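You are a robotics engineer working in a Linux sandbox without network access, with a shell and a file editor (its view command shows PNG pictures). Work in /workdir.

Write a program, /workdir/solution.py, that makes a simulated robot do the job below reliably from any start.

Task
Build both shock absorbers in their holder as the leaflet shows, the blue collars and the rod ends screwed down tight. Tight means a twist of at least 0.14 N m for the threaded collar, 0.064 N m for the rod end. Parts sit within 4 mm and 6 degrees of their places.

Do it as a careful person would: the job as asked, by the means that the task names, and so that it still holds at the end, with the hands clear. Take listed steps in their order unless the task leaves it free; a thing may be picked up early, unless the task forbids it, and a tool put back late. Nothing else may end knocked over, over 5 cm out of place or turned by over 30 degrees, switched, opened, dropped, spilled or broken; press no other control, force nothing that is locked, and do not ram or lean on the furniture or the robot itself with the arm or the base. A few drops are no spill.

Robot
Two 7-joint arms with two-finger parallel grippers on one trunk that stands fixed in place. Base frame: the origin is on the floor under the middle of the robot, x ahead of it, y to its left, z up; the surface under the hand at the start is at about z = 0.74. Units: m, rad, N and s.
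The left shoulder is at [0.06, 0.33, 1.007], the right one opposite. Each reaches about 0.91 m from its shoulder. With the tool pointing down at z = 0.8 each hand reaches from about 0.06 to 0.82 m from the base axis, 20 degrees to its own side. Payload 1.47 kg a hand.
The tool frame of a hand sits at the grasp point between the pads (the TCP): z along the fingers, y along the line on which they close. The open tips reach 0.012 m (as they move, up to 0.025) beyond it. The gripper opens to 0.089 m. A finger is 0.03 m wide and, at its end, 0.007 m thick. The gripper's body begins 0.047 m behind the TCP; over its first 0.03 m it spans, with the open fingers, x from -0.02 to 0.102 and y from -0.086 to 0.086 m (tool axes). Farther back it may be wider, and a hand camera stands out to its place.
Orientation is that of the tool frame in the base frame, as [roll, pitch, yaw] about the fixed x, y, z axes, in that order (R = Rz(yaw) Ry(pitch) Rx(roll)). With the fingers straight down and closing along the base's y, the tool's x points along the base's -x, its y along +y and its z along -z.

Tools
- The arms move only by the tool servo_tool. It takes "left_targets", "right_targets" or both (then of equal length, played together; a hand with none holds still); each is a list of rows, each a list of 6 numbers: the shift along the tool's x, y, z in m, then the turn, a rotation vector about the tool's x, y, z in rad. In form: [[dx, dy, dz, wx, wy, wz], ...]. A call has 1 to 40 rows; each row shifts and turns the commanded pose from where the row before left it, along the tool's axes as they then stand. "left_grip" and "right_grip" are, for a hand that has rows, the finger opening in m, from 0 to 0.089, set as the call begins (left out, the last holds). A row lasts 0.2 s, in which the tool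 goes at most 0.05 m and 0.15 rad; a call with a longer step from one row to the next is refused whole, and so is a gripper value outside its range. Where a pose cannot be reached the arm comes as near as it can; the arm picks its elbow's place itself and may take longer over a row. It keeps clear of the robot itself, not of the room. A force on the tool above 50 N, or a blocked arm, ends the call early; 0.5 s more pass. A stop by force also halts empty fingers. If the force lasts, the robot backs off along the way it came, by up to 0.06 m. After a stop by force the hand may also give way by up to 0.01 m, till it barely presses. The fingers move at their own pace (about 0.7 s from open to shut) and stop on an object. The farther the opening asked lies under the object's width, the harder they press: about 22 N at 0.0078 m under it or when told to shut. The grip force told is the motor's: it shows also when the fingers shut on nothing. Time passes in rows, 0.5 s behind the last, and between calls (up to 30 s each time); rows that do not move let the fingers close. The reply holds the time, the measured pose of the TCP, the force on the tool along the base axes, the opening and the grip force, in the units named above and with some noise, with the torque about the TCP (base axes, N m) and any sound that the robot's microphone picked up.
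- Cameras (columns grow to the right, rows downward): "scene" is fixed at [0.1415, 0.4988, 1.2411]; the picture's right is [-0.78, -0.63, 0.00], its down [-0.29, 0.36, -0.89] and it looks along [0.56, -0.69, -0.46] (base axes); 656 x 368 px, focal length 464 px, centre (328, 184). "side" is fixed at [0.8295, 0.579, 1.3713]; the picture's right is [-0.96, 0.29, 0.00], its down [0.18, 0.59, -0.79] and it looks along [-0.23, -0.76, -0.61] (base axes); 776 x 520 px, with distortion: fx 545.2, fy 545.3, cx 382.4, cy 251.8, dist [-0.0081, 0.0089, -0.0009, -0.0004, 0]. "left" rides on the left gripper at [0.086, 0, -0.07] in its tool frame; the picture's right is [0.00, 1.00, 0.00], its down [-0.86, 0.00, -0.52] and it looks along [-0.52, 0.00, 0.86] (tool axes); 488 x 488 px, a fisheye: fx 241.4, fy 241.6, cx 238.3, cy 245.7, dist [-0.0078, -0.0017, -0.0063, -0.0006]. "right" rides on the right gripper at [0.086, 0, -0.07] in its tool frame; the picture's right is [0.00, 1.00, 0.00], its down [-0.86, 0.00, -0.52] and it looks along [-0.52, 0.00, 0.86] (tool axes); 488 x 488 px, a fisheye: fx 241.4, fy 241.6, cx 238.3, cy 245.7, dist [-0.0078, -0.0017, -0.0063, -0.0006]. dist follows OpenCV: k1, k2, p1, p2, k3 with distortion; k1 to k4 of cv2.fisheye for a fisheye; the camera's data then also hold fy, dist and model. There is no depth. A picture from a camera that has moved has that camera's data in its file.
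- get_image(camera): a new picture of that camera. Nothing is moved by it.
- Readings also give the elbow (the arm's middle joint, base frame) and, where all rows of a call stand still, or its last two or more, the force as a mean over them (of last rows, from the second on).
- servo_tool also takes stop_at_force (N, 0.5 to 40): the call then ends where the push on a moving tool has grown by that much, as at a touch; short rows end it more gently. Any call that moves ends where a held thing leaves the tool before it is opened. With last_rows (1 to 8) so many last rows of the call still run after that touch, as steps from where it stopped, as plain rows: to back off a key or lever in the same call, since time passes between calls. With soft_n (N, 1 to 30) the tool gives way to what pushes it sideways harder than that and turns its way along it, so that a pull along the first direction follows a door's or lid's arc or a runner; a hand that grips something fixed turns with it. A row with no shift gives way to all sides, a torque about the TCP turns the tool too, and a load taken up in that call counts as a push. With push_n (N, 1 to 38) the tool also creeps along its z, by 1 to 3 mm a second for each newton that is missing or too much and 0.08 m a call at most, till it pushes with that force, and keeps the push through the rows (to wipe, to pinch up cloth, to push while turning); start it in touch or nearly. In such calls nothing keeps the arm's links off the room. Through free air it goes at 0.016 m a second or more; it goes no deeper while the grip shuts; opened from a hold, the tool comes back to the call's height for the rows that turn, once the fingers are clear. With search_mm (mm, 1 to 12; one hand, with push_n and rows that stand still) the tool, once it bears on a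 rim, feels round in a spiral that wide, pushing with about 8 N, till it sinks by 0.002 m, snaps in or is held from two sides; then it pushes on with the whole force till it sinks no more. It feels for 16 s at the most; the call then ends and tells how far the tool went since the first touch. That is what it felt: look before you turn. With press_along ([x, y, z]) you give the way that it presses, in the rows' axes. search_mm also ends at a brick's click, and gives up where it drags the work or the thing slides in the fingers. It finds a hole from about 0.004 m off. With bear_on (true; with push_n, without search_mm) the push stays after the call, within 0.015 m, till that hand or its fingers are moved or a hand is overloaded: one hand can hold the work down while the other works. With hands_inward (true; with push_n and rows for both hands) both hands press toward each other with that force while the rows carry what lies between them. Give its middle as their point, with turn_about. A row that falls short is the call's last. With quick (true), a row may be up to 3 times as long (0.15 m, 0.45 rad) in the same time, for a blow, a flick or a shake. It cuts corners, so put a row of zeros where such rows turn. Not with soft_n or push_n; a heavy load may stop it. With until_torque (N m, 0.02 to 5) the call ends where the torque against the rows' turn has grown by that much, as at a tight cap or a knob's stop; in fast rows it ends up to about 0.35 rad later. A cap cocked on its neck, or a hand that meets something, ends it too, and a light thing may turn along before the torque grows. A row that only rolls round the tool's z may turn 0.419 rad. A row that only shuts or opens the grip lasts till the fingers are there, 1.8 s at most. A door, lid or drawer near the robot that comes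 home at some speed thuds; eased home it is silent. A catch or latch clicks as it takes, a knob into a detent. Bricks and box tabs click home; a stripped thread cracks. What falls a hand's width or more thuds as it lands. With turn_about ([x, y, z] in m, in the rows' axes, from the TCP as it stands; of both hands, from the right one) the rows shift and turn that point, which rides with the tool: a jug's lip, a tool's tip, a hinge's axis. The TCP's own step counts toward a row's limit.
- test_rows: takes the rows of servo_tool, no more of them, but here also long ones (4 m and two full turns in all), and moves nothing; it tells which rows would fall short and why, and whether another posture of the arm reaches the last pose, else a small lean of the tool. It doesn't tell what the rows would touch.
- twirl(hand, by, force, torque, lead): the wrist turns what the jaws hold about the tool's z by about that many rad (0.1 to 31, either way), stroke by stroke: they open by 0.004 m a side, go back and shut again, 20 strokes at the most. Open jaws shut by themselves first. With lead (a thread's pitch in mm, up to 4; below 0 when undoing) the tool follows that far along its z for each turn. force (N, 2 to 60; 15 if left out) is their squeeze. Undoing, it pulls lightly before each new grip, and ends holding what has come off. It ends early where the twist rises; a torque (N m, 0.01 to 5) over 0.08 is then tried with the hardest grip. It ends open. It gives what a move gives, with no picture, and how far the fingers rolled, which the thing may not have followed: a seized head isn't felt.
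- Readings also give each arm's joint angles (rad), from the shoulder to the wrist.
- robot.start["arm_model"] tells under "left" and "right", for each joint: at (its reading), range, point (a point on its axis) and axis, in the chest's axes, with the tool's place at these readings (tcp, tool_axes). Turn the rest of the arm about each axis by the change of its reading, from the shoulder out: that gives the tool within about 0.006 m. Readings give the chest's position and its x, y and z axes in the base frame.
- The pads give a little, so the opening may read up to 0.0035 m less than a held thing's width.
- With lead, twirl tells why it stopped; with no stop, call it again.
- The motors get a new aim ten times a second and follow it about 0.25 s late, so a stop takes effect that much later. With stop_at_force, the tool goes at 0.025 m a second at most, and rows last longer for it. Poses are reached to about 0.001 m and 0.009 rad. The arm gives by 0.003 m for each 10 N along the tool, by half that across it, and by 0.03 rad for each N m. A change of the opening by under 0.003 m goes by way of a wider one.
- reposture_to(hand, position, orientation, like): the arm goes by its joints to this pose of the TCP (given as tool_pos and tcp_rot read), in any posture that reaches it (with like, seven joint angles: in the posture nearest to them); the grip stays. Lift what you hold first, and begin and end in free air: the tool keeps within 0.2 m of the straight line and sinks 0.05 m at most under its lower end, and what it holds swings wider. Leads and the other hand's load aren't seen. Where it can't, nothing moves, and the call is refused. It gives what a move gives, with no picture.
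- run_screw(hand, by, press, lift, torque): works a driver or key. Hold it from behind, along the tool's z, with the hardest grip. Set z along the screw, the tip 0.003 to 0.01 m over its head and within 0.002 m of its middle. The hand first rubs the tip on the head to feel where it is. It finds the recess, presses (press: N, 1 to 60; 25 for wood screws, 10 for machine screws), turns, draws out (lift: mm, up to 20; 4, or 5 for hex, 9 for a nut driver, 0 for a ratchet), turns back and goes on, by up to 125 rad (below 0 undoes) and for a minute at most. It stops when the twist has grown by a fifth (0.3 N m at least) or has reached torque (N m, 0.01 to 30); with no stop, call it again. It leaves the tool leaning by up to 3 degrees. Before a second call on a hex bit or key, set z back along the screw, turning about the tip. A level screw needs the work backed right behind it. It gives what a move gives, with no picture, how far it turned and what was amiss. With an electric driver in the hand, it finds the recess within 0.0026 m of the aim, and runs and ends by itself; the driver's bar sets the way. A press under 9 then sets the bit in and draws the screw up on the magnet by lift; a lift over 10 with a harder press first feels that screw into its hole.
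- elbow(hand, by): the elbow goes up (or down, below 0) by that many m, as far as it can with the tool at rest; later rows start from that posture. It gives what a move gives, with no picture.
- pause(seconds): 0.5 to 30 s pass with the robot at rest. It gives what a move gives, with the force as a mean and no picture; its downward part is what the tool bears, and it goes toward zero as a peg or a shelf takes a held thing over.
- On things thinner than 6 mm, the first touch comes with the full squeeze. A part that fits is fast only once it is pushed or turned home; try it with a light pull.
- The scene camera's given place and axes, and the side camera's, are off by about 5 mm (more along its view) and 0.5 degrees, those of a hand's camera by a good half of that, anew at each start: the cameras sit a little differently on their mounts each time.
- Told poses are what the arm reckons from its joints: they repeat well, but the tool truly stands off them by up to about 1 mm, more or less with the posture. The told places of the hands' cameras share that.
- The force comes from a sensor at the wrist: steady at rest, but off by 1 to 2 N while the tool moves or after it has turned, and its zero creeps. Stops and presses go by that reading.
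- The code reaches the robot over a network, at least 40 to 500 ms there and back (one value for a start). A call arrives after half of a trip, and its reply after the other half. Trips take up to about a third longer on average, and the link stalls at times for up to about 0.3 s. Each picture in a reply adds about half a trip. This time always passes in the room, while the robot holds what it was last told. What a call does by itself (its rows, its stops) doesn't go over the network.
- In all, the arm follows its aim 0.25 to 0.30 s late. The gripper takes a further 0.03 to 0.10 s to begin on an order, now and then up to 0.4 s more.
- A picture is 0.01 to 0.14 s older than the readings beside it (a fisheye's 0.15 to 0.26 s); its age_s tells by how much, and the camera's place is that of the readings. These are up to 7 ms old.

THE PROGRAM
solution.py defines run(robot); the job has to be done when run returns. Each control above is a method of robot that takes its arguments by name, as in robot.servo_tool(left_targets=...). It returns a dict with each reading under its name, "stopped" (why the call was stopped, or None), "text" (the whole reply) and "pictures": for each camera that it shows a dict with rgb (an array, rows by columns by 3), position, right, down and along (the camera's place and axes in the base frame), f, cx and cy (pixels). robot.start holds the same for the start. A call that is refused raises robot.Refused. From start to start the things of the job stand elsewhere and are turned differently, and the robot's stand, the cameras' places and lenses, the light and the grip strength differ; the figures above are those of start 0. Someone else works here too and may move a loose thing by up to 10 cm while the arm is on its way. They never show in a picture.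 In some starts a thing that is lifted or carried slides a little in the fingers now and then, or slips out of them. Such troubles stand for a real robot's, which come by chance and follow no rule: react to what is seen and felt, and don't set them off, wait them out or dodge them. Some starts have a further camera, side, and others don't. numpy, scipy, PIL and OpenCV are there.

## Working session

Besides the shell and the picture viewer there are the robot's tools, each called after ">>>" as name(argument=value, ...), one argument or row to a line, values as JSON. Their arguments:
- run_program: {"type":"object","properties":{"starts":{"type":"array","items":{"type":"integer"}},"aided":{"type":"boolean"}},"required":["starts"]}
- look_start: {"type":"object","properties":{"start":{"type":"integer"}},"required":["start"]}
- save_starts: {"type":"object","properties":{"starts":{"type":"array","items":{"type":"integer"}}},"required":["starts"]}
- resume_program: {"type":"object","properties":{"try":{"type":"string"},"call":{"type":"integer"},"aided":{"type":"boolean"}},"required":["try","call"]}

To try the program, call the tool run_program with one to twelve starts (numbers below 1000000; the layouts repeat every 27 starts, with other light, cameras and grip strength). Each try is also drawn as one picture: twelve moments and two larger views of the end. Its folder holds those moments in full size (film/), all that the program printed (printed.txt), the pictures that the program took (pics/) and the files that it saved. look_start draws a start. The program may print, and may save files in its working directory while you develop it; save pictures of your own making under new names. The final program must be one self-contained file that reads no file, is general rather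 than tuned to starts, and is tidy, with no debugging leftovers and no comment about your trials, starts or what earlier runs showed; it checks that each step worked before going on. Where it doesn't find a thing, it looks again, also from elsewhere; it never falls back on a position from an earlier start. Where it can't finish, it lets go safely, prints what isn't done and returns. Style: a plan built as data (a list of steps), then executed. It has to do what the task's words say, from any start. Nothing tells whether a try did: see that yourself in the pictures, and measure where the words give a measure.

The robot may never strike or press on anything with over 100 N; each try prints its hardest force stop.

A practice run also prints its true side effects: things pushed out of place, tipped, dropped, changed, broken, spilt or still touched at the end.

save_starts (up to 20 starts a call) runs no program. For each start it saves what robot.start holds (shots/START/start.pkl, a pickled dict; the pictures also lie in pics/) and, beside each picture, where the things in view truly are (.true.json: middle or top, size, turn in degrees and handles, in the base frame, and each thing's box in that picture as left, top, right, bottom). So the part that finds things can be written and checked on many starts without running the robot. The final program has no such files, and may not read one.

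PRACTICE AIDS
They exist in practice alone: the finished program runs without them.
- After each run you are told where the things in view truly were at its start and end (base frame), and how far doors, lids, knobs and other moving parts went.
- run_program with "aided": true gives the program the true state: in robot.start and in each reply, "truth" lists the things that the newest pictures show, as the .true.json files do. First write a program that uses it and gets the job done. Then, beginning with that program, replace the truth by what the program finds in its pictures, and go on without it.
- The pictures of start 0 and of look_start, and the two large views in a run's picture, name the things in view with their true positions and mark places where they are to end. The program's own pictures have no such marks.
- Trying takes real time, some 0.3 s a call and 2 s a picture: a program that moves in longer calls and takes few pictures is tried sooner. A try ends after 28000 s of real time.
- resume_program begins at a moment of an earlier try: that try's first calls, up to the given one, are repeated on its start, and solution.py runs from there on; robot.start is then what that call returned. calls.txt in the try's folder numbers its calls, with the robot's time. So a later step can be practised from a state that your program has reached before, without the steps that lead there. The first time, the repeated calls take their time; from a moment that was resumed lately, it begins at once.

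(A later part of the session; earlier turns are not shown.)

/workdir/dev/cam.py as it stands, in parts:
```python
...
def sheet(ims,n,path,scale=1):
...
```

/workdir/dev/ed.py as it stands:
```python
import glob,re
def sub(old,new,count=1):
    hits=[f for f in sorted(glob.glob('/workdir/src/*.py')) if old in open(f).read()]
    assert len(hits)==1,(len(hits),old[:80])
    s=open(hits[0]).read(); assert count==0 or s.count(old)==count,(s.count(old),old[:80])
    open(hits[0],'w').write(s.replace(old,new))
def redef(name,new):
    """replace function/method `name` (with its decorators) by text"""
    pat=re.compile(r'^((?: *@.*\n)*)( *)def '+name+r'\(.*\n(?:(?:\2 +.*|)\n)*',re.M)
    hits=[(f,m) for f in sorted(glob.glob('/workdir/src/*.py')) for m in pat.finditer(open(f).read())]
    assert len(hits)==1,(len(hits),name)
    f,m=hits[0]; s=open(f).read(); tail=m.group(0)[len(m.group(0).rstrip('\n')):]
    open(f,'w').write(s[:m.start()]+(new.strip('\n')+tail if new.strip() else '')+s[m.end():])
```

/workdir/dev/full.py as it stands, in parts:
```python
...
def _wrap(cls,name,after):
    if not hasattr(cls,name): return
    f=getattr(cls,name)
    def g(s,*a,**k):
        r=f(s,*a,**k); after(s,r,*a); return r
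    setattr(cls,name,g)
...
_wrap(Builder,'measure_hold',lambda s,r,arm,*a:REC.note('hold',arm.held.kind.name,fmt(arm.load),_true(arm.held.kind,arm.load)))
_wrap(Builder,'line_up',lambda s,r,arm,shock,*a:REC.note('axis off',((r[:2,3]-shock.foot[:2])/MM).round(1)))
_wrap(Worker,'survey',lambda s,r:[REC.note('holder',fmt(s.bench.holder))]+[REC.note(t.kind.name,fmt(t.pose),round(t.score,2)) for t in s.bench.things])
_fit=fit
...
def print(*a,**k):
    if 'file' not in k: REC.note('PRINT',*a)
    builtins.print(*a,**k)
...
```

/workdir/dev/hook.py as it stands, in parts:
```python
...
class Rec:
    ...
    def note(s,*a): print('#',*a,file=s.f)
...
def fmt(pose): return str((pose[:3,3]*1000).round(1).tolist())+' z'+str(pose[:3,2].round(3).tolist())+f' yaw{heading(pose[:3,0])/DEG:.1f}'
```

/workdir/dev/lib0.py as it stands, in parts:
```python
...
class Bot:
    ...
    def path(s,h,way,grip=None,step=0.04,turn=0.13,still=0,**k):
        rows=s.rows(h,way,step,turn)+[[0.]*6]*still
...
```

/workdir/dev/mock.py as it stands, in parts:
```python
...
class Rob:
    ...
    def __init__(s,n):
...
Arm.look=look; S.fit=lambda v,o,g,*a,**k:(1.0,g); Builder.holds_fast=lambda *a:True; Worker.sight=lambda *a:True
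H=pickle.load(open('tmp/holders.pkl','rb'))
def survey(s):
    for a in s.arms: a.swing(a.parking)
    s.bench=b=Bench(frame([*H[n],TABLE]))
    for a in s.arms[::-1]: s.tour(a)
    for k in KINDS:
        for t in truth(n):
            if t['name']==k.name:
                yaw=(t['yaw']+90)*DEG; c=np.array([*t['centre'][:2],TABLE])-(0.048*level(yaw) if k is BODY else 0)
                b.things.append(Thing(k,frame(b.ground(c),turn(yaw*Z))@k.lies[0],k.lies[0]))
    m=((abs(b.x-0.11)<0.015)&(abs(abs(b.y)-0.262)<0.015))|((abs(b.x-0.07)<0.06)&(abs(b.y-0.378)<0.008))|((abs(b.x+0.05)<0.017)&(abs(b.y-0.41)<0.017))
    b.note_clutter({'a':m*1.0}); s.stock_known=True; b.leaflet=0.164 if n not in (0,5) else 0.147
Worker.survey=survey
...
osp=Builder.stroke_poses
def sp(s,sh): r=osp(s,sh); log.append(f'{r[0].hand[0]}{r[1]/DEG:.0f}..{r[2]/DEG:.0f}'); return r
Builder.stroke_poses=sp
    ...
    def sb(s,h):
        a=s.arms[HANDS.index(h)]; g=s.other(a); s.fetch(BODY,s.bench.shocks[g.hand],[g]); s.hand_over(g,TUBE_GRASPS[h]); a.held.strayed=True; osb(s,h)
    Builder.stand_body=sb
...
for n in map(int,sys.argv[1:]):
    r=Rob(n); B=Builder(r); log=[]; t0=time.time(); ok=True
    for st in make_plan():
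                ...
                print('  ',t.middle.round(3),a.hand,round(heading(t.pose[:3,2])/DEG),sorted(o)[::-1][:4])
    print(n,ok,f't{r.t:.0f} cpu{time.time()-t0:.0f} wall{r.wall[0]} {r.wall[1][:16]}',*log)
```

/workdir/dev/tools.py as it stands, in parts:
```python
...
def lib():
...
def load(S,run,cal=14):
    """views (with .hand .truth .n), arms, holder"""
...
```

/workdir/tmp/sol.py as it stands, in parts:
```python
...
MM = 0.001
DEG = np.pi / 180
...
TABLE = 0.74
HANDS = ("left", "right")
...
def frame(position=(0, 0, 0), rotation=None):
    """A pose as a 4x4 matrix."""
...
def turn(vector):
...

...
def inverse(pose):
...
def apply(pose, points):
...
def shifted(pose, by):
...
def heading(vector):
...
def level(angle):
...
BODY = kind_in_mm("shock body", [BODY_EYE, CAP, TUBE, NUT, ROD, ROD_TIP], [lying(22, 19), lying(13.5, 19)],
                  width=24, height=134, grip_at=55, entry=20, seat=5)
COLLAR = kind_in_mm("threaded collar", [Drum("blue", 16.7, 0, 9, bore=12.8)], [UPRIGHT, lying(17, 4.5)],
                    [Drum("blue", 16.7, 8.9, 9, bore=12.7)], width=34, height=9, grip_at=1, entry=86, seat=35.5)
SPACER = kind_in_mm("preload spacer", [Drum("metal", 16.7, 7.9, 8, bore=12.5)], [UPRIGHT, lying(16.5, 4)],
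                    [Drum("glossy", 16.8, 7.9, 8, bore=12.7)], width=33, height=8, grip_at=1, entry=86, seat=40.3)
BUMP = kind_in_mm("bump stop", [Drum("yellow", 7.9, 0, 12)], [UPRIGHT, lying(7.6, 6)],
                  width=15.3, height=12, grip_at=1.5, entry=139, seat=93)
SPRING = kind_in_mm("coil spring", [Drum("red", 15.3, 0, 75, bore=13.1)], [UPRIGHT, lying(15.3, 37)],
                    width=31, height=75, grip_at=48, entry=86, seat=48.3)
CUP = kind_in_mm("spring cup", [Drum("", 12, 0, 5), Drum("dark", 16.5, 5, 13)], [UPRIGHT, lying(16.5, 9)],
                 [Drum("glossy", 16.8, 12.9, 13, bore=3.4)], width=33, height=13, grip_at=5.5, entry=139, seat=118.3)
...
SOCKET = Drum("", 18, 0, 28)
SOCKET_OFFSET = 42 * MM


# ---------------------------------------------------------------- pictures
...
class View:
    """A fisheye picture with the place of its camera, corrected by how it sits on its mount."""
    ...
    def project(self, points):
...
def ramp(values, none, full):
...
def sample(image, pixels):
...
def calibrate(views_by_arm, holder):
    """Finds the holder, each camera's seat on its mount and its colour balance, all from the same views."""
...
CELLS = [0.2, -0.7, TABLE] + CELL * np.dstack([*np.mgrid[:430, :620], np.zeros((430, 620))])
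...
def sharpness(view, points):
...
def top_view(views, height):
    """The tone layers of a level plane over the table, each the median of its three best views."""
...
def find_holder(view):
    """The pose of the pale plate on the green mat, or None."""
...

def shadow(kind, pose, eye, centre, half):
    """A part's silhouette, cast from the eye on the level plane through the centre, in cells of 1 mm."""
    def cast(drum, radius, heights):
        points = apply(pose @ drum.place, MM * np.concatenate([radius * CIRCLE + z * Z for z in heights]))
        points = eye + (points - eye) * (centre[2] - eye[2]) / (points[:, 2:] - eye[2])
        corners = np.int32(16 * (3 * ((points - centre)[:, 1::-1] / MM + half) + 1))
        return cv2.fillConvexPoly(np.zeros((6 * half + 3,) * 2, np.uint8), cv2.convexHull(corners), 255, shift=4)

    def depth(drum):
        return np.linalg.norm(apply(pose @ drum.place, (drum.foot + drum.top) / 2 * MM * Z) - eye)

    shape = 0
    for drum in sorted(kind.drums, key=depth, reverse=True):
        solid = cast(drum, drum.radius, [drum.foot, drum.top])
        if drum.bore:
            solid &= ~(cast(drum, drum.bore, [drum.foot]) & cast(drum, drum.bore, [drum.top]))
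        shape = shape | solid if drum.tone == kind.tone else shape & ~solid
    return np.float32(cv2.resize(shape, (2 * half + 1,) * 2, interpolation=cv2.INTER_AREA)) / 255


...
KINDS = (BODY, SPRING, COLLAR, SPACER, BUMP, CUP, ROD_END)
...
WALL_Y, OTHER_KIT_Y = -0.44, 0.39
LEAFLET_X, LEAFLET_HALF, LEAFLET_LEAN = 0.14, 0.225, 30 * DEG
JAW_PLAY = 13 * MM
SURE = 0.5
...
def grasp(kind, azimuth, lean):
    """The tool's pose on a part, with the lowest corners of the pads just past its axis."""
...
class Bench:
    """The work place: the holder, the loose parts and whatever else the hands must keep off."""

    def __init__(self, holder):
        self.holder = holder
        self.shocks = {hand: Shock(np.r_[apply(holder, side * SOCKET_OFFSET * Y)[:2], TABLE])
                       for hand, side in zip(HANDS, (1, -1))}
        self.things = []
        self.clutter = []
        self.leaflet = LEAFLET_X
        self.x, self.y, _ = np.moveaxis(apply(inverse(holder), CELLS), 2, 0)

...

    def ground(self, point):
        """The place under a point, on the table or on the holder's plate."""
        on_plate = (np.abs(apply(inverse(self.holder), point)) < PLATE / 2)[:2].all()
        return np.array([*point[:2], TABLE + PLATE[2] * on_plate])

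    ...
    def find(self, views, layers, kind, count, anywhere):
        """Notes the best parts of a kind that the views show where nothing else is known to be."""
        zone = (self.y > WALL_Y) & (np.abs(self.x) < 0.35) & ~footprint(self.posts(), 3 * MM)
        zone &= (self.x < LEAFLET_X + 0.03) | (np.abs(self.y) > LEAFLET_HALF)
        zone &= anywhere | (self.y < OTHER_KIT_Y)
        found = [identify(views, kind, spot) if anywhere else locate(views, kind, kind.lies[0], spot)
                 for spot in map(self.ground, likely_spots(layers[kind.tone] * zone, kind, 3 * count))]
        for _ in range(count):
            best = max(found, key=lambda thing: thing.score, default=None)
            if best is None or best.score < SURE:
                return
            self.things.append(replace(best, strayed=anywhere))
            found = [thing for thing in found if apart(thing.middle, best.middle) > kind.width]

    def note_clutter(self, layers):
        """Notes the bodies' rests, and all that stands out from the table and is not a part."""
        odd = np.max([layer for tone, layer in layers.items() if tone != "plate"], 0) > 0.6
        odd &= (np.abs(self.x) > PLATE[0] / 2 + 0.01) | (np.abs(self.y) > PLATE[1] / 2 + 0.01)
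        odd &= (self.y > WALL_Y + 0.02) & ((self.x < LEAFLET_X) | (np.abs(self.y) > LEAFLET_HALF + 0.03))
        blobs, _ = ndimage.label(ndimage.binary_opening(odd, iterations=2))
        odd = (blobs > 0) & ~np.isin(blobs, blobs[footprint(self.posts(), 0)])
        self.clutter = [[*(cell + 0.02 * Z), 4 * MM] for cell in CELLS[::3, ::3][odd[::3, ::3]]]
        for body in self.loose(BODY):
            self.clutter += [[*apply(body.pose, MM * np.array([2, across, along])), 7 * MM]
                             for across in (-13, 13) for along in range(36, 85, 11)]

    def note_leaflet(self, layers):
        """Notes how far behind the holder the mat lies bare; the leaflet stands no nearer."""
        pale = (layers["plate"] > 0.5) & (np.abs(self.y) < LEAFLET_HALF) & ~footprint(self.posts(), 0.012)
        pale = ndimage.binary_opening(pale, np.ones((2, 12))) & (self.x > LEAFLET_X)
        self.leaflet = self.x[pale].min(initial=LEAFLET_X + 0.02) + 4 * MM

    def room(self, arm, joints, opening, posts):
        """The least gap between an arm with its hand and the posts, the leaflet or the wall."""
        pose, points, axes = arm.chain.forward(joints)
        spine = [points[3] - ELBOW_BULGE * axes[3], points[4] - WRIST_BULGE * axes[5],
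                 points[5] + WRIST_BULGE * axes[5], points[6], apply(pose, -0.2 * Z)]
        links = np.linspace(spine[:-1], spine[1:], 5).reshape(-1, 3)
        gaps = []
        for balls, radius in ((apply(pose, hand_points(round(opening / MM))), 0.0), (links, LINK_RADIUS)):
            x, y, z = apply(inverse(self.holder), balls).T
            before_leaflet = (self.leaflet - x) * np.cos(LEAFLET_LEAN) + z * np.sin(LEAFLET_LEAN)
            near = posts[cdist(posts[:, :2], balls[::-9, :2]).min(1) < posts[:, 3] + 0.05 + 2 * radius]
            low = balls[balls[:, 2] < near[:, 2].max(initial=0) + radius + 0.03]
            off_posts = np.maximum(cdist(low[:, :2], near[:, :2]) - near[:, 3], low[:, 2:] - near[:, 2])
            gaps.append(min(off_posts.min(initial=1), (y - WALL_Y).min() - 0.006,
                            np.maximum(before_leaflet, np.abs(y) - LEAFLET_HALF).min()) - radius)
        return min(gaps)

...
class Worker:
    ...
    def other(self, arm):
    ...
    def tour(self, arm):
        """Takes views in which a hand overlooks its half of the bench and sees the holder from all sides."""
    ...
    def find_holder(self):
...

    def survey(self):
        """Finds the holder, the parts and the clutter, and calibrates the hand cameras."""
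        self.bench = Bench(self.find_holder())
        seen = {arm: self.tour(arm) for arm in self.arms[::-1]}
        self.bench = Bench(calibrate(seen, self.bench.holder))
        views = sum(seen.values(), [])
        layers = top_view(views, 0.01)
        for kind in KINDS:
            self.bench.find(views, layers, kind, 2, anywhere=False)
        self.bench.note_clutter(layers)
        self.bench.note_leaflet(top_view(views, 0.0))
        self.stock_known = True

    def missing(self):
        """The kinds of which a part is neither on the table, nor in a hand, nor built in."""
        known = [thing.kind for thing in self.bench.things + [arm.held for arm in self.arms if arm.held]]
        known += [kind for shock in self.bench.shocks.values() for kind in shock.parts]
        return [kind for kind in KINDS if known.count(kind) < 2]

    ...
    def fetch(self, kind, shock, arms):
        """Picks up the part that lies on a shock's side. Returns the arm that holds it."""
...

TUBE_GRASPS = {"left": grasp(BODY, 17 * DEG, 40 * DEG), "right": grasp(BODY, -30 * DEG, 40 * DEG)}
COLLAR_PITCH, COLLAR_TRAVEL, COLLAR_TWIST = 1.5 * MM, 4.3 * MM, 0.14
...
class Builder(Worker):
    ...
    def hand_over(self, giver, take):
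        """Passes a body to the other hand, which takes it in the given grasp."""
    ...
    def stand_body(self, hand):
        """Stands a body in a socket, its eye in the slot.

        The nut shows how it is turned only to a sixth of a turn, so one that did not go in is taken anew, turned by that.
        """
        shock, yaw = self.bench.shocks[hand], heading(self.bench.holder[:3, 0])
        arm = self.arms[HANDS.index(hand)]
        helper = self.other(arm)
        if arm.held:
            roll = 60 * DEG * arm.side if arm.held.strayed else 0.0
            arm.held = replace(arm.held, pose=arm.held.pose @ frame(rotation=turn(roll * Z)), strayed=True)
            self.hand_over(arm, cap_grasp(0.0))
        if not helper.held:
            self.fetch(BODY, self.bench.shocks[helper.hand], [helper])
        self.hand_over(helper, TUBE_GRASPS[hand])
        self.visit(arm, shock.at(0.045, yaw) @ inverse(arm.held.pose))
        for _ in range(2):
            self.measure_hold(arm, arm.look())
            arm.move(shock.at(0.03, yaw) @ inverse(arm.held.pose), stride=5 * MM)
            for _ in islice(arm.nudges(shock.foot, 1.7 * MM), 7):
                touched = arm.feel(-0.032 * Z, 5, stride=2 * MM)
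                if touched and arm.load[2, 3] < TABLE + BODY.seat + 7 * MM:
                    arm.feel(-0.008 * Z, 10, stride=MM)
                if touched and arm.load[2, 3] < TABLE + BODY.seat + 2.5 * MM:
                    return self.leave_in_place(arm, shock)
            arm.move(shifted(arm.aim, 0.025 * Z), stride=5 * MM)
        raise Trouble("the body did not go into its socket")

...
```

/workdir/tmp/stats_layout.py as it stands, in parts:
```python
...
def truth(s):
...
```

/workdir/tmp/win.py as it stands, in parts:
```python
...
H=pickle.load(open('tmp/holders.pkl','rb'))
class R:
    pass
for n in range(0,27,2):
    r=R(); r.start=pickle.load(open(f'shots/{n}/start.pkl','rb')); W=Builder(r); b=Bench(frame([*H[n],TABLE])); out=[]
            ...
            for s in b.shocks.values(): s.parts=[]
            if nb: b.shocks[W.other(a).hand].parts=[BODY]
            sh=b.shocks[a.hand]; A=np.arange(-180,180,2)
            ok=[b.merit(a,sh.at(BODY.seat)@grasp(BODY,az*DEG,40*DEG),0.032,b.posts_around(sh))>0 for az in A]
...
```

View /workdir/tmp/a.png

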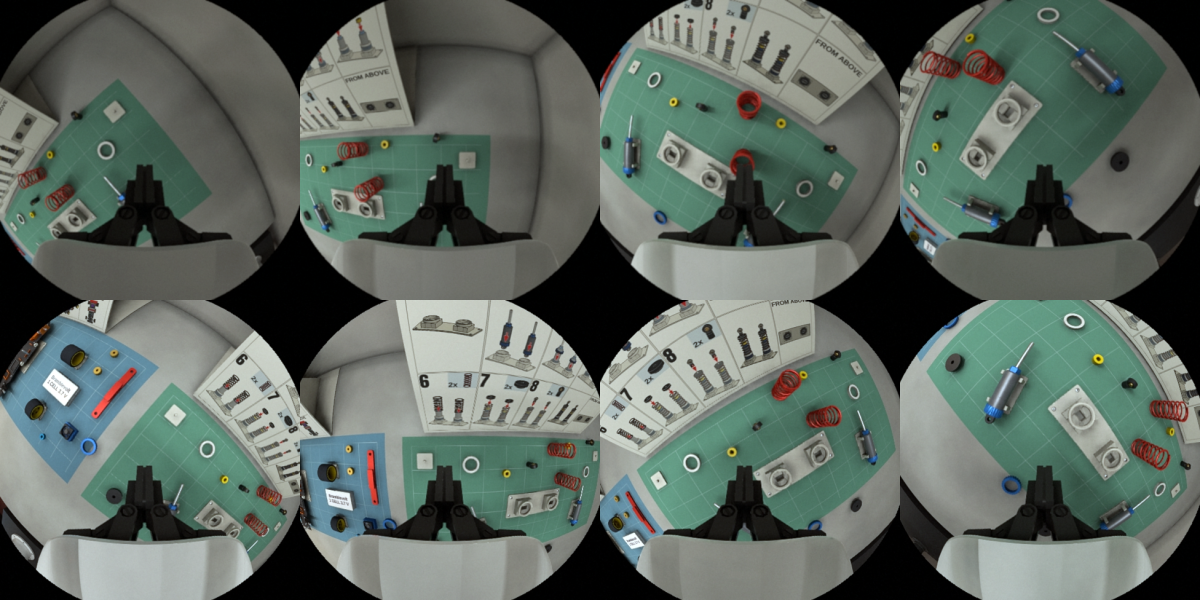

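```bash
cd /workdir && cat > tmp/v.py <<'E'
from tools import *
import time
S=lib(); globals().update({k:v for k,v in vars(S).items() if not k.startswith('__')})
D=pickle.load(open('tmp/surveys.pkl','rb'))
LEAFLET_HALF=0.21; LEAFLET_SLOPE=turn(30*DEG*Y)@Z
def leaflet_border(margin):
    sides = [side * (LEAFLET_HALF + margin) * Y + np.linspace(0.01, 0.2, 10)[:, None] * LEAFLET_SLOPE for side in (1, -1)]
    return np.vstack([*sides, np.linspace(-0.2, 0.2, 10)[:, None] * Y - margin * X])

def find_leaflet(views, holder):
    """The pose of the leaflet's foot: where its border shows as an edge with plain ground outside."""
    borders = np.array([leaflet_border(0.0), leaflet_border(7 * MM)])
    edges = [ramp(ndimage.gaussian_gradient_magnitude(np.log(view.rgb.mean(2) + 5), 1.3), 0, 0.03) * view.clear for view in views]
    pose = holder @ frame(0.17 * X)
    for step, across in ((1.0, 40), (0.25, 8)):
        shifts = 3 * MM * step * np.array(list(product(range(-10, 11), range(-across, across + 1), [0])))
        matches = []
        for yaw in np.arange(-8, 9) * DEG * step:
            turned = pose @ frame(rotation=turn(yaw * Z))
            points = apply(turned, borders)[:, :, None] + shifts
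            on, outside = sum(sample(edge, view.project(points)).mean(1) for view, edge in zip(views, edges))
            matches.append(((on - outside).max(), shifted(turned, shifts[np.argmax(on - outside)])))
        sc, pose = max(matches, key=first)
    return sc,pose
ims=[]
for run,(h,A) in list(D.items())[int(sys.argv[1])::2]:
    V=[View(*a) for a in A]; t=time.time(); W=[v for v in V if v.eye[0]>h[0,3]]
    sc,p=find_leaflet(W,h); r=inverse(h)@p; print(run,len(W),f'{sc:.2f}',(r[:2,3]/MM).round(),round(heading(r[:3,0])/DEG,1),f'{time.time()-t:.1f}s')
    row=[]
    for v,s in ((V[9],1),(V[2],-1)):
        im=np.uint8(np.clip(v.rgb,0,255)).copy()
        for u in v.project(apply(p,leaflet_border(0))): cv2.circle(im,np.int32(u.round()),1,(255,0,0),-1)
        u=np.int32(v.project(apply(p,[0.01,s*0.21,0.02]))); im=cv2.copyMakeBorder(im,50,50,50,50,0); row.append(im[u[1]:u[1]+100,u[0]:u[0]+100])
    ims.append(np.hstack(row))
sheet(ims,6,f'tmp/a{sys.argv[1]}.png')
E
./py tmp/v.py 0 > tmp/o0 & ./py tmp/v.py 1; wait; cat tmp/o0; ./py - <<'E'
import cv2,numpy as np
cv2.imwrite('/workdir/tmp/a.png',np.vstack([cv2.imread(f'/workdir/tmp/a{i}.png') for i in (0,1)]))
E
```

```text
028_start37 6 1.90 [160.  -6.] 0.2 1.1s
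028_start32 6 1.70 [142. -28.] -0.0 1.0s
027_start38 6 1.67 [160.  58.] 0.5 1.1s
027_start35 6 2.05 [160.   2.] 0.3 1.1s
027_start29 6 2.03 [160.  -1.] -0.3 1.0s
027_start14 6 1.94 [144.  47.] -0.3 1.0s
026_start9 6 2.08 [160. -50.] 0.0 1.0s
026_start22 6 1.58 [170.  -0.] 0.0 1.1s
026_start19 6 1.98 [160.  -1.] -0.3 1.1s
026_start12 6 1.52 [142.  -5.] 0.0 1.1s
025_start5 6 1.58 [153. -25.] -3.5 1.0s
025_start0 6 1.54 [142. -99.] -0.2 1.1s
028_start38 6 1.44 [161. -36.] 0.2 1.0s
028_start33 6 1.65 [142.   4.] -0.0 1.0s
028_start31 6 1.52 [142.   6.] 0.0 1.0s
027_start36 6 2.20 [160. -49.] 0.3 1.0s
027_start30 6 2.04 [160.   0.] 0.0 1.0s
027_start15 6 2.08 [159. -10.] 0.5 1.0s
027_start13 6 2.09 [160.   1.] 0.2 1.0s
026_start7 6 1.86 [159.   3.] -0.0 1.1s
026_start21 6 2.01 [142. -11.] 0.3 1.0s
026_start17 6 2.13 [159.  12.] -0.2 1.1s
026_start10 6 1.95 [159.  -7.] -0.0 1.1s
025_start3 6 2.09 [160.   1.] 0.2 1.1s
```

View /workdir/tmp/a.png

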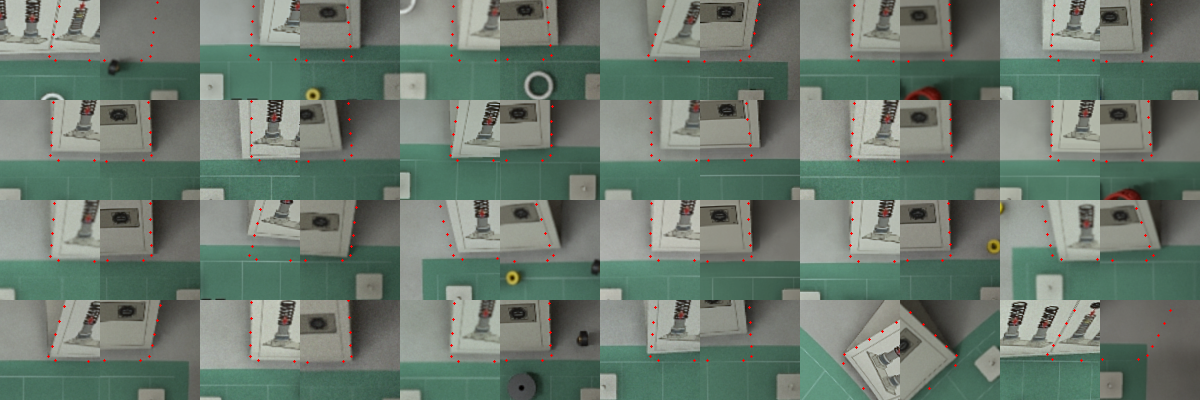

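```bash
cd /workdir && ./py - <<'E'
s=open('/workdir/tmp/v.py').read()
s=s.replace("return np.vstack([*sides, np.linspace(-0.2, 0.2, 10)[:, None] * Y - margin * X])","return np.vstack(sides)")
s=s.replace("sc,p=find_leaflet(W,h);","""o=[]
    for L in (25,27.5,30,32.5,35):
        LEAFLET_SLOPE=turn(L*DEG*Y)@Z; o.append((*find_leaflet(W,h),L))
    sc,p,L=max(o,key=first); LEAFLET_SLOPE=turn(L*DEG*Y)@Z; print(L,[round(float(x[0]),1) for x in o],end=' ');""")
open('/workdir/tmp/v.py','w').write(s)
E
cat > tmp/two.sh <<'E'
./py tmp/v.py 0 > tmp/o0 & ./py tmp/v.py 1; wait; cat tmp/o0; ./py -c "
import cv2,numpy as np
cv2.imwrite('/workdir/tmp/a.png',np.vstack([cv2.imread(f'/workdir/tmp/a{i}.png') for i in (1,0)]))"
E
bash tmp/two.sh
```

```text
30 [1.1, 1.3, 1.4, 1.3, 0.9] 028_start37 6 1.40 [162.  -7.] 0.5 3.4s
30 [1.0, 1.4, 1.7, 1.6, 1.2] 028_start32 6 1.68 [154. -26.] -3.5 3.6s
30 [1.3, 1.4, 1.6, 1.4, 1.1] 027_start38 6 1.58 [166.  51.] 1.2 3.4s
32.5 [1.0, 1.2, 1.4, 1.4, 1.1] 027_start35 6 1.35 [164.  -1.] 0.3 3.6s
30 [1.2, 1.4, 1.5, 1.3, 1.1] 027_start29 6 1.45 [167.  -2.] 0.8 3.6s
30 [1.2, 1.4, 1.5, 1.4, 1.1] 027_start14 6 1.50 [147.  37.] 2.5 3.3s
30 [1.1, 1.2, 1.6, 1.5, 1.2] 026_start9 6 1.59 [165. -51.] 1.2 3.5s
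30 [1.0, 1.3, 1.4, 1.4, 1.1] 026_start22 6 1.42 [166.   0.] 0.0 3.4s
30 [1.1, 1.4, 1.5, 1.4, 1.1] 026_start19 6 1.49 [166.   1.] -0.3 3.4s
30 [1.1, 1.4, 1.5, 1.3, 1.0] 026_start12 6 1.47 [158.  -1.] 3.3 3.2s
30 [1.1, 1.4, 1.7, 1.6, 1.2] 025_start5 6 1.66 [156. -24.] -3.5 3.4s
30 [1.0, 1.3, 1.5, 1.3, 1.0] 025_start0 6 1.45 [152. -14.] 3.5 3.4s
30 [1.2, 1.3, 1.6, 1.3, 1.1] 028_start38 6 1.62 [168.  52.] 1.0 3.4s
30 [1.0, 1.3, 1.4, 1.3, 1.0] 028_start33 6 1.38 [156.  -8.] 0.0 3.5s
32.5 [0.9, 1.2, 1.2, 1.3, 0.9] 028_start31 6 1.33 [149.  -2.] 0.5 3.5s
30 [1.1, 1.3, 1.6, 1.5, 1.0] 027_start36 6 1.57 [165. -50.] 1.5 3.4s
30 [1.1, 1.3, 1.5, 1.5, 1.3] 027_start30 6 1.54 [166.   0.] 0.0 3.3s
30 [1.1, 1.4, 1.6, 1.5, 1.2] 027_start15 6 1.61 [166.   1.] -0.2 3.2s
30 [1.2, 1.4, 1.5, 1.3, 1.1] 027_start13 6 1.46 [166.   1.] -0.5 3.4s
32.5 [1.1, 1.2, 1.4, 1.4, 1.1] 026_start7 6 1.43 [160.  14.] 1.0 3.4s
30 [1.1, 1.3, 1.4, 1.2, 1.0] 026_start21 6 1.45 [146. -12.] 1.7 3.2s
30 [1.1, 1.3, 1.4, 1.3, 1.1] 026_start17 6 1.42 [169.   2.] -0.5 3.4s
27.5 [1.0, 1.3, 1.3, 1.1, 0.9] 026_start10 6 1.31 [163.  -7.] 0.5 3.3s
30 [1.1, 1.4, 1.5, 1.4, 1.1] 025_start3 6 1.51 [166.   2.] -0.5 3.3s
```

View /workdir/tmp/a.png

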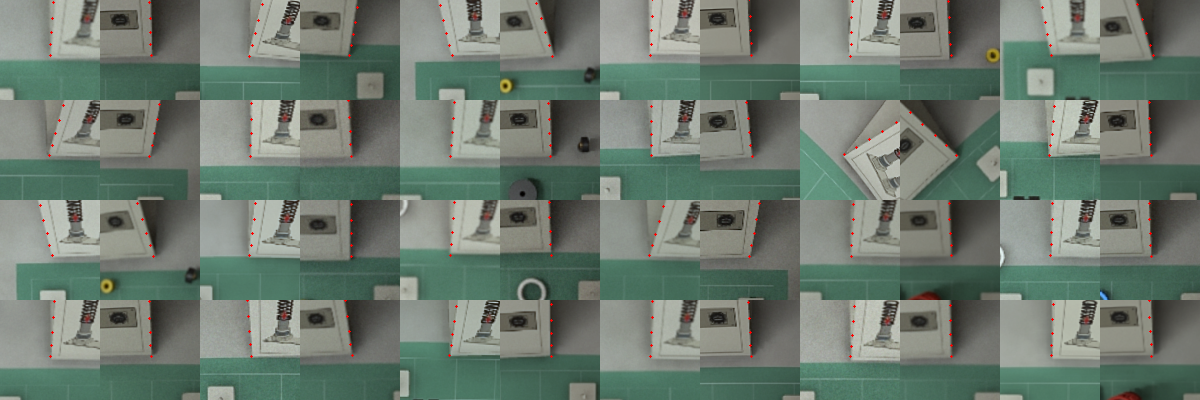

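```bash
cd /workdir && cp tmp/v.py tmp/leaf.py && cat > tmp/v.py <<'E'
from tools import *
S=lib(); globals().update({k:v for k,v in vars(S).items() if not k.startswith('__')})
D=pickle.load(open('tmp/surveys.pkl','rb')); seen=set(); ims=[]
for run,(h,A) in D.items():
    n=int(run.split('start')[1])%27
    if n in seen: continue
    seen.add(n); V=[View(*a) for a in A]
    xs,ys=np.arange(0.32,-0.2,-0.0025),np.r_[np.arange(0.58,0.25,-0.0025),np.arange(-0.39,-0.49,-0.0025)]
    P=apply(h,np.dstack([*np.meshgrid(xs,ys,indexing='ij'),np.zeros((len(xs),len(ys)))]))
    best=np.zeros(P.shape[:2]); im=np.zeros(P.shape,np.float32)
    for v in V:
        px=np.float32(v.project(P)); m=(cv2.remap(v.clear,px,None,1)>.99)*sharpness(v,P); k=m>best; im[k]=cv2.remap(v.rgb,px,None,1)[k]; best=np.maximum(best,m)
    im[:,132:]=(im[:,132:]-im[:,132:].mean())*3+128
    im=np.uint8(np.clip(im,0,255)); im[::6,np.argmin(abs(ys+0.44))]=(255,0,0); im[::6,np.argmin(abs(ys-0.39))]=(255,0,0); im[128,::6]=(255,0,0)
    cv2.putText(im,f'{n}',(90,200),0,0.45,(255,255,0)); ims.append(im)
sheet(ims,7,'tmp/a.png')
E
./py tmp/v.py
```

```text
(no output)
```

View /workdir/tmp/a.png

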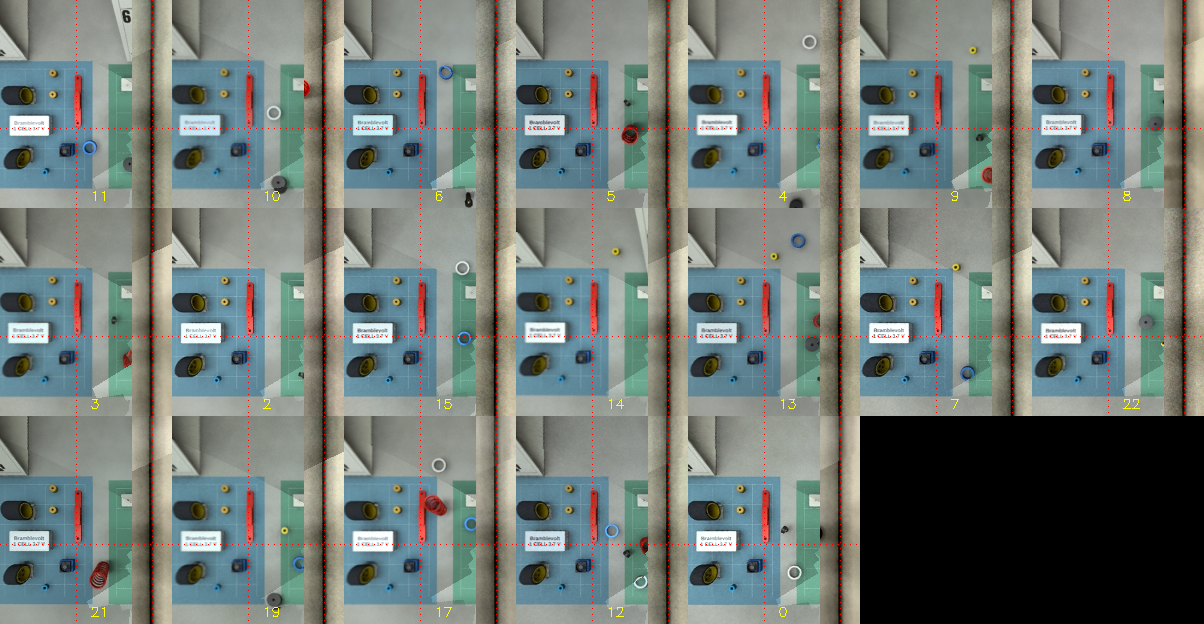

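```bash
cd /workdir && cat > tmp/e.py <<'E'
from ed import *
sub('''LEAFLET_X, LEAFLET_HALF, LEAFLET_LEAN = 0.14, 0.225, 30 * DEG
''','')
sub('''SOCKET_OFFSET = 42 * MM
''','''SOCKET_OFFSET = 42 * MM
LEAFLET_HALF, LEAFLET_SLOPE = 0.21, turn(30 * DEG * Y) @ Z
''')
sub('''def shadow(kind''','''def find_leaflet(views, holder):
    """The pose of the leaflet's foot: where both its sides show as edges with plain ground beside them."""
    views = [view for view in views if view.eye[0] > holder[0, 3]]
    edges = [ramp(ndimage.gaussian_gradient_magnitude(np.log(view.rgb.mean(2) + 5), 1.3), 0, 0.03) * view.clear
             for view in views]
    lines = [[side * half * Y + up * LEAFLET_SLOPE for side in (1, -1) for up in np.linspace(0.01, 0.2, 10)]
             for half in (LEAFLET_HALF, LEAFLET_HALF + 7 * MM)]
    pose = holder @ frame(0.16 * X)
    for step, across in ((1.0, 40), (0.25, 8)):
        shifts = 3 * MM * step * np.array(list(product(range(-12, 13), range(-across, across + 1), [0])))
        matches = []
        for yaw in np.arange(-8, 9) * step * DEG:
            turned = pose @ frame(rotation=turn(yaw * Z))
            points = apply(turned, lines)[:, :, None] + shifts
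            on, beside = sum(sample(edge, view.project(points)).mean(1) for view, edge in zip(views, edges))
            matches.append((np.max(on - beside), shifted(turned, shifts[np.argmax(on - beside)])))
        pose = max(matches, key=first)[1]
    return pose


def shadow(kind''')
sub('''    def __init__(self, holder):
        self.holder = holder
''','''    def __init__(self, holder, leaflet, leaflet_half=LEAFLET_HALF):
        self.holder, self.leaflet, self.leaflet_half = holder, leaflet, leaflet_half
''')
sub('''        self.leaflet = LEAFLET_X
''','')
sub('''    def ground(self, point):''','''    def off_leaflet(self, margin):
        """The cells that lie before the leaflet, or beside it by more than a margin."""
        x, y, _ = np.moveaxis(apply(inverse(self.leaflet), CELLS), 2, 0)
        return (x < 0) | (np.abs(y) > self.leaflet_half + margin)

    def ground(self, point):''')
sub('''        zone &= (self.x < LEAFLET_X + 0.03) | (np.abs(self.y) > LEAFLET_HALF)
        zone &= anywhere | (self.y < OTHER_KIT_Y)
''','''        zone &= self.off_leaflet(0.01) & (anywhere | (self.y < OTHER_KIT_Y))
''')
sub('''((self.x < LEAFLET_X) | (np.abs(self.y) > LEAFLET_HALF + 0.03))''','''self.off_leaflet(0.04)''')
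redef('note_leaflet','')
sub('''            x, y, z = apply(inverse(self.holder), balls).T
            before_leaflet = (self.leaflet - x) * np.cos(LEAFLET_LEAN) + z * np.sin(LEAFLET_LEAN)
''','''            off_wall = apply(inverse(self.holder), balls)[:, 1] - WALL_Y - 0.006
            local = apply(inverse(self.leaflet), balls)
            off_leaflet = np.maximum(local @ np.cross(LEAFLET_SLOPE, Y), np.abs(local[:, 1]) - self.leaflet_half - MM)
''')
sub('''            gaps.append(min(off_posts.min(initial=1), (y - WALL_Y).min() - 0.006,
                            np.maximum(before_leaflet, np.abs(y) - LEAFLET_HALF).min()) - radius)''','''            gaps.append(min(off_posts.min(initial=1), off_wall.min(), off_leaflet.min()) - radius)''')
redef('survey','''
    def survey(self):
        """Finds the holder, the leaflet, the parts and the clutter, and calibrates the hand cameras.

        Until the leaflet is found, it is taken to be nearer and wider than it is.
        """
        holder = self.find_holder()
        self.bench = Bench(holder, holder @ frame(0.135 * X), LEAFLET_HALF + 0.1)
        seen = {arm: self.tour(arm) for arm in self.arms[::-1]}
        views = sum(seen.values(), [])
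        holder = calibrate(seen, holder)
        self.bench = Bench(holder, find_leaflet(views, holder))
        layers = top_view(views, 0.01)
        for kind in KINDS:
            self.bench.find(views, layers, kind, 2, anywhere=False)
        self.bench.note_clutter(layers)
        self.stock_known = True
''')
s=open('/workdir/dev/mock.py').read()
s=s.replace("s.bench=b=Bench(frame([*H[n],TABLE]))","h=frame([*H[n],TABLE]); s.bench=Bench(h,h@frame(0.135*X),0.31)")
s=s.replace("    for a in s.arms[::-1]: s.tour(a)","    assert sum(len(s.tour(a)) for a in s.arms[::-1])==14\n    x,y,w=LEAF.get(n,(166,0,0)); s.bench=b=Bench(h,h@frame([x*MM,y*MM,0],turn(w*DEG*Z)))")
s=s.replace("; b.leaflet=0.164 if n not in (0,5) else 0.147","")
s=s.replace("def survey(s):","LEAF={10:(162,-7,.5),5:(155,-25,-3.5),11:(167,51,1),14:(147,37,2.5),9:(165,-51,1.3),12:(158,-1,3.3),0:(152,-14,3.5),6:(156,-8,0),4:(151,-2,.5),7:(162,14,1),21:(146,-12,1.7)}\ndef survey(s):")
open('/workdir/dev/mock.py','w').write(s)
s=open('/workdir/dev/full.py').read()
s=s.replace("_wrap(Builder,'line_up',lambda s,r,arm,shock,*a:REC.note('axis off',((r[:2,3]-shock.foot[:2])/MM).round(1)))","_wrap(Builder,'line_up',lambda s,r,arm,shock,*a:REC.note('axis off',((shock.rod-shock.foot)[:2]/MM).round(1)))")
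s=s.replace("[REC.note('holder',fmt(s.bench.holder))]","[REC.note('holder',fmt(s.bench.holder),'leaflet',fmt(inverse(s.bench.holder)@s.bench.leaflet))]")
open('/workdir/dev/full.py','w').write(s)
E
./py tmp/e.py; ./mockall | sed 's/r-*[0-9]*\.\.[-0-9]* *//g' | cut -c1-110
```

```text
0 True t700 cpu13 wall0.082 take the hands a spr sto cup end*
1 True t633 cpu14 wall0.009 look over the be end*
2 True t612 cpu12 wall0.063 fit the right bu spr* 
3 True t622 cpu11 wall0.022 fit the right pr cup 
4 True t625 cpu12 wall0.01 look over the be end 
5 True t671 cpu12 wall0.023 fit the right co spr col end 
6 True t634 cpu9 wall0.016 look over the be spr sto 
7 True t660 cpu11 wall0.109 fit the right bu spr cup end 
8 True t618 cpu9 wall0.11 fit the right sp end*
9 True t617 cpu9 wall0.012 look over the be spr 
10 True t645 cpu12 wall0.015 look over the be spr end 
11 True t684 cpu11 wall0.03 take the hands a spr end end*
12 True t644 cpu11 wall0.02 look over the be spr end 
13 True t617 cpu9 wall0.005 look over the be spa 
14 True t668 cpu14 wall0.015 look over the be spr end end 
15 True t680 cpu14 wall0.03 take the hands a spr spr end*
16 True t666 cpu14 wall0.106 fit the right bu spr spr end 
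17 True t616 cpu11 wall0.009 look over the be sto 
18 True t635 cpu10 wall0.004 look over the be spr end 
19 True t700 cpu11 wall0.03 take the hands a spr spa end end*
20 True t612 cpu9 wall0.009 look over the be spr* 
21 True t638 cpu11 wall0.011 look over the be spr end 
stand the left body: there is no room to grip the shock body
   [ 0.686 -0.189  0.762] left -7 [(1, 1, 137, 1), (-3, -3, 134, 0)]
   [ 0.686 -0.189  0.762] right -7 [(-3, -3, 95, 1), (-3, -3, 92, 1), (-3, -3, 91, 1)]
22 False t324 cpu18 wall0.013 look over the be spr end sto* end* end* end* end* end* end* end*
23 True t659 cpu11 wall0.013 look over the be spr end 
24 True t636 cpu9 wall0.025 fit the right co end end*
25 True t634 cpu11 wall0.019 fit the right sp spr spr 
26 True t605 cpu9 wall0.013 look over the be spr 
```

```bash
cd /workdir && cat > tmp/v.py <<'E'
from tools import *
import sys; sys.path.insert(0,'tmp')
from stats_layout import truth
S=lib(); globals().update({k:v for k,v in vars(S).items() if not k.startswith('__')})
H=pickle.load(open('tmp/holders.pkl','rb')); im=np.full((560,900,3),255,np.uint8)
px=lambda d:np.int32([450-d[1]*1000,290-d[0]*1000])
col={'coil spring':(255,0,0),'rod end':(0,0,0),'bump stop':(200,200,0),'spring cup':(120,120,120),'threaded collar':(0,120,255),'preload spacer':(0,200,100)}
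gaps=[]
for m in range(27):
    P=[]
    for t in truth(m):
        d=np.array(t['centre'][:2])-H[m]
        if t['name']=='shock body':
            u=level((t['yaw']+90)*DEG)[:2]; cv2.line(im,px(d-u*.067),px(d+u*.067),(0,0,255),1); cv2.circle(im,px(d-u*.048),4,(0,0,255),-1); cv2.putText(im,str(m),px(d-u*.08),0,.35,(0,0,0)); P.append([[*(d+u*s),.014 if s<.02 else .003] for s in np.linspace(-.06,.065,9)])
        elif t['name'] in col: cv2.circle(im,px(d),4,col[t['name']],1); P.append([[*d,.008 if t['name'] in('rod end','bump stop') else .0165]])
    P=[np.array(p) for p in P]; gaps.append(min((cdist(a[:,:2],b[:,:2])-a[:,2:]-b[:,2]).min() for i,a in enumerate(P) for b in P[:i]))
cv2.rectangle(im,px([.03,.08]),px([-.03,-.08]),(0,0,0)); cv2.line(im,px([.166,.21]),px([.166,-.21]),(0,0,0)); sheet([im],1,'tmp/a.png'); print(np.round(np.array(gaps)*1000))
E
./py tmp/v.py
```

```text
[26. 33. 27. 21. 32. 36. 38. 36. 30. 30. 32. 28. 26. 22. 41. 35. 21. 21.
 25. 34. 28. 25. 26. 30. 29. 23. 28.]
```

View /workdir/tmp/a.png

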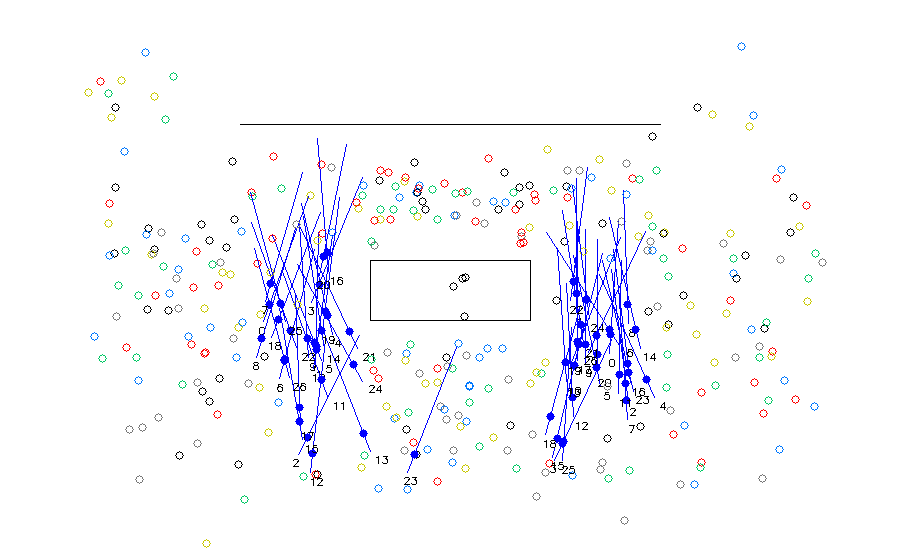

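```bash
cd /workdir && sed -e 's/range(0,27,2)/(0,2,4,6)/; s/b.shocks\[W.other(a).hand\].parts/b.shocks[a.hand].parts/; s/sh=b.shocks\[a.hand\]/sh=b.shocks[W.other(a).hand]/' tmp/win.py > tmp/v.py; ./py tmp/v.py; ./py -c "
import pickle,collections
print(collections.Counter(pickle.load(open('/workdir/tmp/holders.pkl','rb')).values()))"
```

```text
Counter({(0.63, -0.06): 19, (0.63, -0.16): 4, (0.63, -0.11): 3, (0.68, -0.11): 1})Traceback (most recent call last):
  File "/workdir/tmp/v.py", line 8, in <module>
    r=R(); r.start=pickle.load(open(f'shots/{n}/start.pkl','rb')); W=Builder(r); b=Bench(frame([*H[n],TABLE])); out=[]
                                                                                   ~~~~~^^^^^^^^^^^^^^^^^^^^^^
TypeError: Bench.__init__() missing 1 required positional argument: 'leaflet'
```

```bash
cd /workdir && sed -i -e 's/b=Bench(frame(\[\*H\[n\],TABLE\]))/h=frame([*H[n],TABLE]); b=Bench(h,h@frame(0.145*X))/; s/(0,2,4,6)/(0,2,4,6,7,8)/; s/^class R:/H[7]=(.68,-.16);H[8]=(.58,-.01)\nclass R:/' tmp/v.py; ./py tmp/v.py
```

```text
0 [ 0.68 -0.11] l0:-96..-62,-14..20 l1:-66..-64,-14..20 r0:-72..-8,54..118 r1:-72..-8,54..56,64..66,114..116
2 [ 0.63 -0.11] l0:-112..-68,-12..32 l1:-12..32 r0:-86..-8,56..134 r1:-86..-8,56..56,64..66,114..116,124..126
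4 [ 0.63 -0.06] l0:-120..-66,-8..44 l1:-116..-114,-66..-66,-8..44 r0:-74..-2,60..132 r1:-74..-2,64..66,114..116,124..126
6 [ 0.63 -0.16] l0:-104..-66,-20..18 l1:-66..-66,-20..18 r0:-96..-12,52..138 r1:-96..-12,54..56,64..66,114..116,124..126,138..138
7 [ 0.68 -0.16] l0:-86..-58,-24..6 l1:-66..-64,-24..6 r0:-82..-12,50..120 r1:-82..-12,54..56,64..66,114..116
8 [ 0.58 -0.01] l0:-140..-68,-4..68 l1:-138..-138,-126..-124,-116..-114,-4..68 r0:-74..4,66..142 r1:-74..4,66..66,114..116,124..126,138..138
```

```bash
cd /workdir && cat > tmp/e.py <<'E'
from ed import *
sub('grasp(BODY, 17 * DEG, 40 * DEG)','grasp(BODY, 3 * DEG, 40 * DEG)')
sub('''        arm = self.arms[HANDS.index(hand)]
        helper = self.other(arm)
''','''        helper = self.arms[HANDS.index(hand)]
        arm = self.other(helper)
''')
sub('self.fetch(BODY, self.bench.shocks[helper.hand], [helper])','self.fetch(BODY, shock, [helper])')
sub('TUBE_GRASPS[hand]','TUBE_GRASPS[arm.hand]')
s=open('/workdir/dev/mock.py').read()
s=s.replace("a=s.arms[HANDS.index(h)]; g=s.other(a); s.fetch(BODY,s.bench.shocks[g.hand],[g]); s.hand_over(g,TUBE_GRASPS[h])","g=s.arms[HANDS.index(h)]; a=s.other(g); s.fetch(BODY,s.bench.shocks[h],[g]); s.hand_over(g,TUBE_GRASPS[a.hand])")
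s=s.replace("shots/{n}/start","shots/{n%27}/start")
s=s.replace("def survey(s):","""_truth=truth; LAY={}
def truth(n): return LAY[n] if n in LAY else _truth(n)
def invent(n):
    g=np.random.default_rng(n); H[n]=[(0.63,-0.06),(0.63,-0.06),(0.63,-0.11),(0.63,-0.16),(0.68,-0.11)][g.integers(5)]; LEAF[n]=x,y,w=(g.uniform(146,168),g.normal(0,30),g.normal(0,2))
    ALL=[(t['name'],np.array(t['centre'][:2])-H[m],t['yaw']) for m in range(27) for t in _truth(m)]; L=LAY[n]=[]
    P=np.array([[0,y_,.03] for y_ in (-.055,0,.055)]+[[.11,s*.262,.01] for s in (1,-1)]+[[x_,.378,0] for x_ in np.arange(.01,.14,.01)]+[[-.05,.41,.017]])
    for k in KINDS:
        for side in (1,-1):
            C=[a for a in ALL if (a[0]=='shock body')==(k is BODY) and a[0]!='shock rest' and (k is not BODY or a[1][1]*side>0)]
            while True:
                _,d,yaw=C[g.integers(len(C))]; d=d+g.normal(0,.008 if k is BODY else .025,2); yaw=yaw+g.normal(0,5)
                Q=np.array([[*(d+level((yaw+90)*DEG)[:2]*s),.016 if s<.02 else .003] for s in np.linspace(-.06,.065,9)] if k is BODY else [[*d,k.width/2]])
                if (cdist(P[:,:2],Q[:,:2])-P[:,2:]-Q[:,2]).min()>.022 and abs(d[1])<.375 and (Q[:,0].max()<x*MM-.012-k.width/2-w*DEG*d[1] or abs(d[1]-y*MM)>.24+k.width/2) and d[0]+H[n][0]<.875: break
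            P=np.vstack([P,Q]); L.append({'name':k.name,'centre':[*(d+H[n]),0],'yaw':yaw})
def survey(s):""")
s=s.replace("    r=Rob(n);","    if n>=100: invent(n)\n    r=Rob(n);")
s=s.replace("log.append(f'{r[0].hand[0]}{r[1]/DEG:.0f}..{r[2]/DEG:.0f}'); ","")
s=s.replace("print(n,ok,f't{r.t:.0f} cpu{time.time()-t0:.0f} wall{r.wall[0]} {r.wall[1][:16]}',*log)","print(n,'ok' if ok else f'FAIL {H[n]} {np.round(LEAF.get(n,0))}',*([f'wall{r.wall}'] if r.wall[0]<0.003 else []),len(log),end='; ' if ok else '\\n')")
open('/workdir/dev/mock.py','w').write(s)
E
./py tmp/e.py; cat > mockall <<'E'
#!/bin/bash
cd /workdir; a=${1:-0}; b=${2:-26}; ./py dev/mock.py $(seq $a 2 $b) > tmp/m1.txt 2>&1 & ./py dev/mock.py $(seq $((a+1)) 2 $b) > tmp/m2.txt 2>&1; wait; cat tmp/m1.txt tmp/m2.txt | uniq
E
./mockall; echo; MODE=roll ./mockall 0 7; ./mk dev/full.py
```

```text
0 ok 4; 2 ok 1; 4 ok 1; 6 ok 2; 8 ok 1; 10 ok 2; 12 ok 2; 14 ok 3; 16 ok 3; 18 ok 2; 20 ok 1; 22 ok 2; 24 ok 2; 26 ok 1; 1 ok 1; 3 ok 1; 5 ok 3; 7 ok 3; 9 ok 1; 11 ok 3; 13 ok 1; 15 ok 3; 17 ok 1; 19 ok 4; 21 ok 2; 23 ok 2; 25 ok 2; 

0 ok 3; 2 ok 1; 4 ok 1; 6 ok 2; 1 ok 0; 3 ok 1; 5 ok 3; 7 ok 3; 
```

```bash
cd /workdir; (nice ./py dev/mock.py $(seq 100 179) > tmp/rand.txt 2>&1 &) ; sleep 3; echo started
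```

```text
started
```

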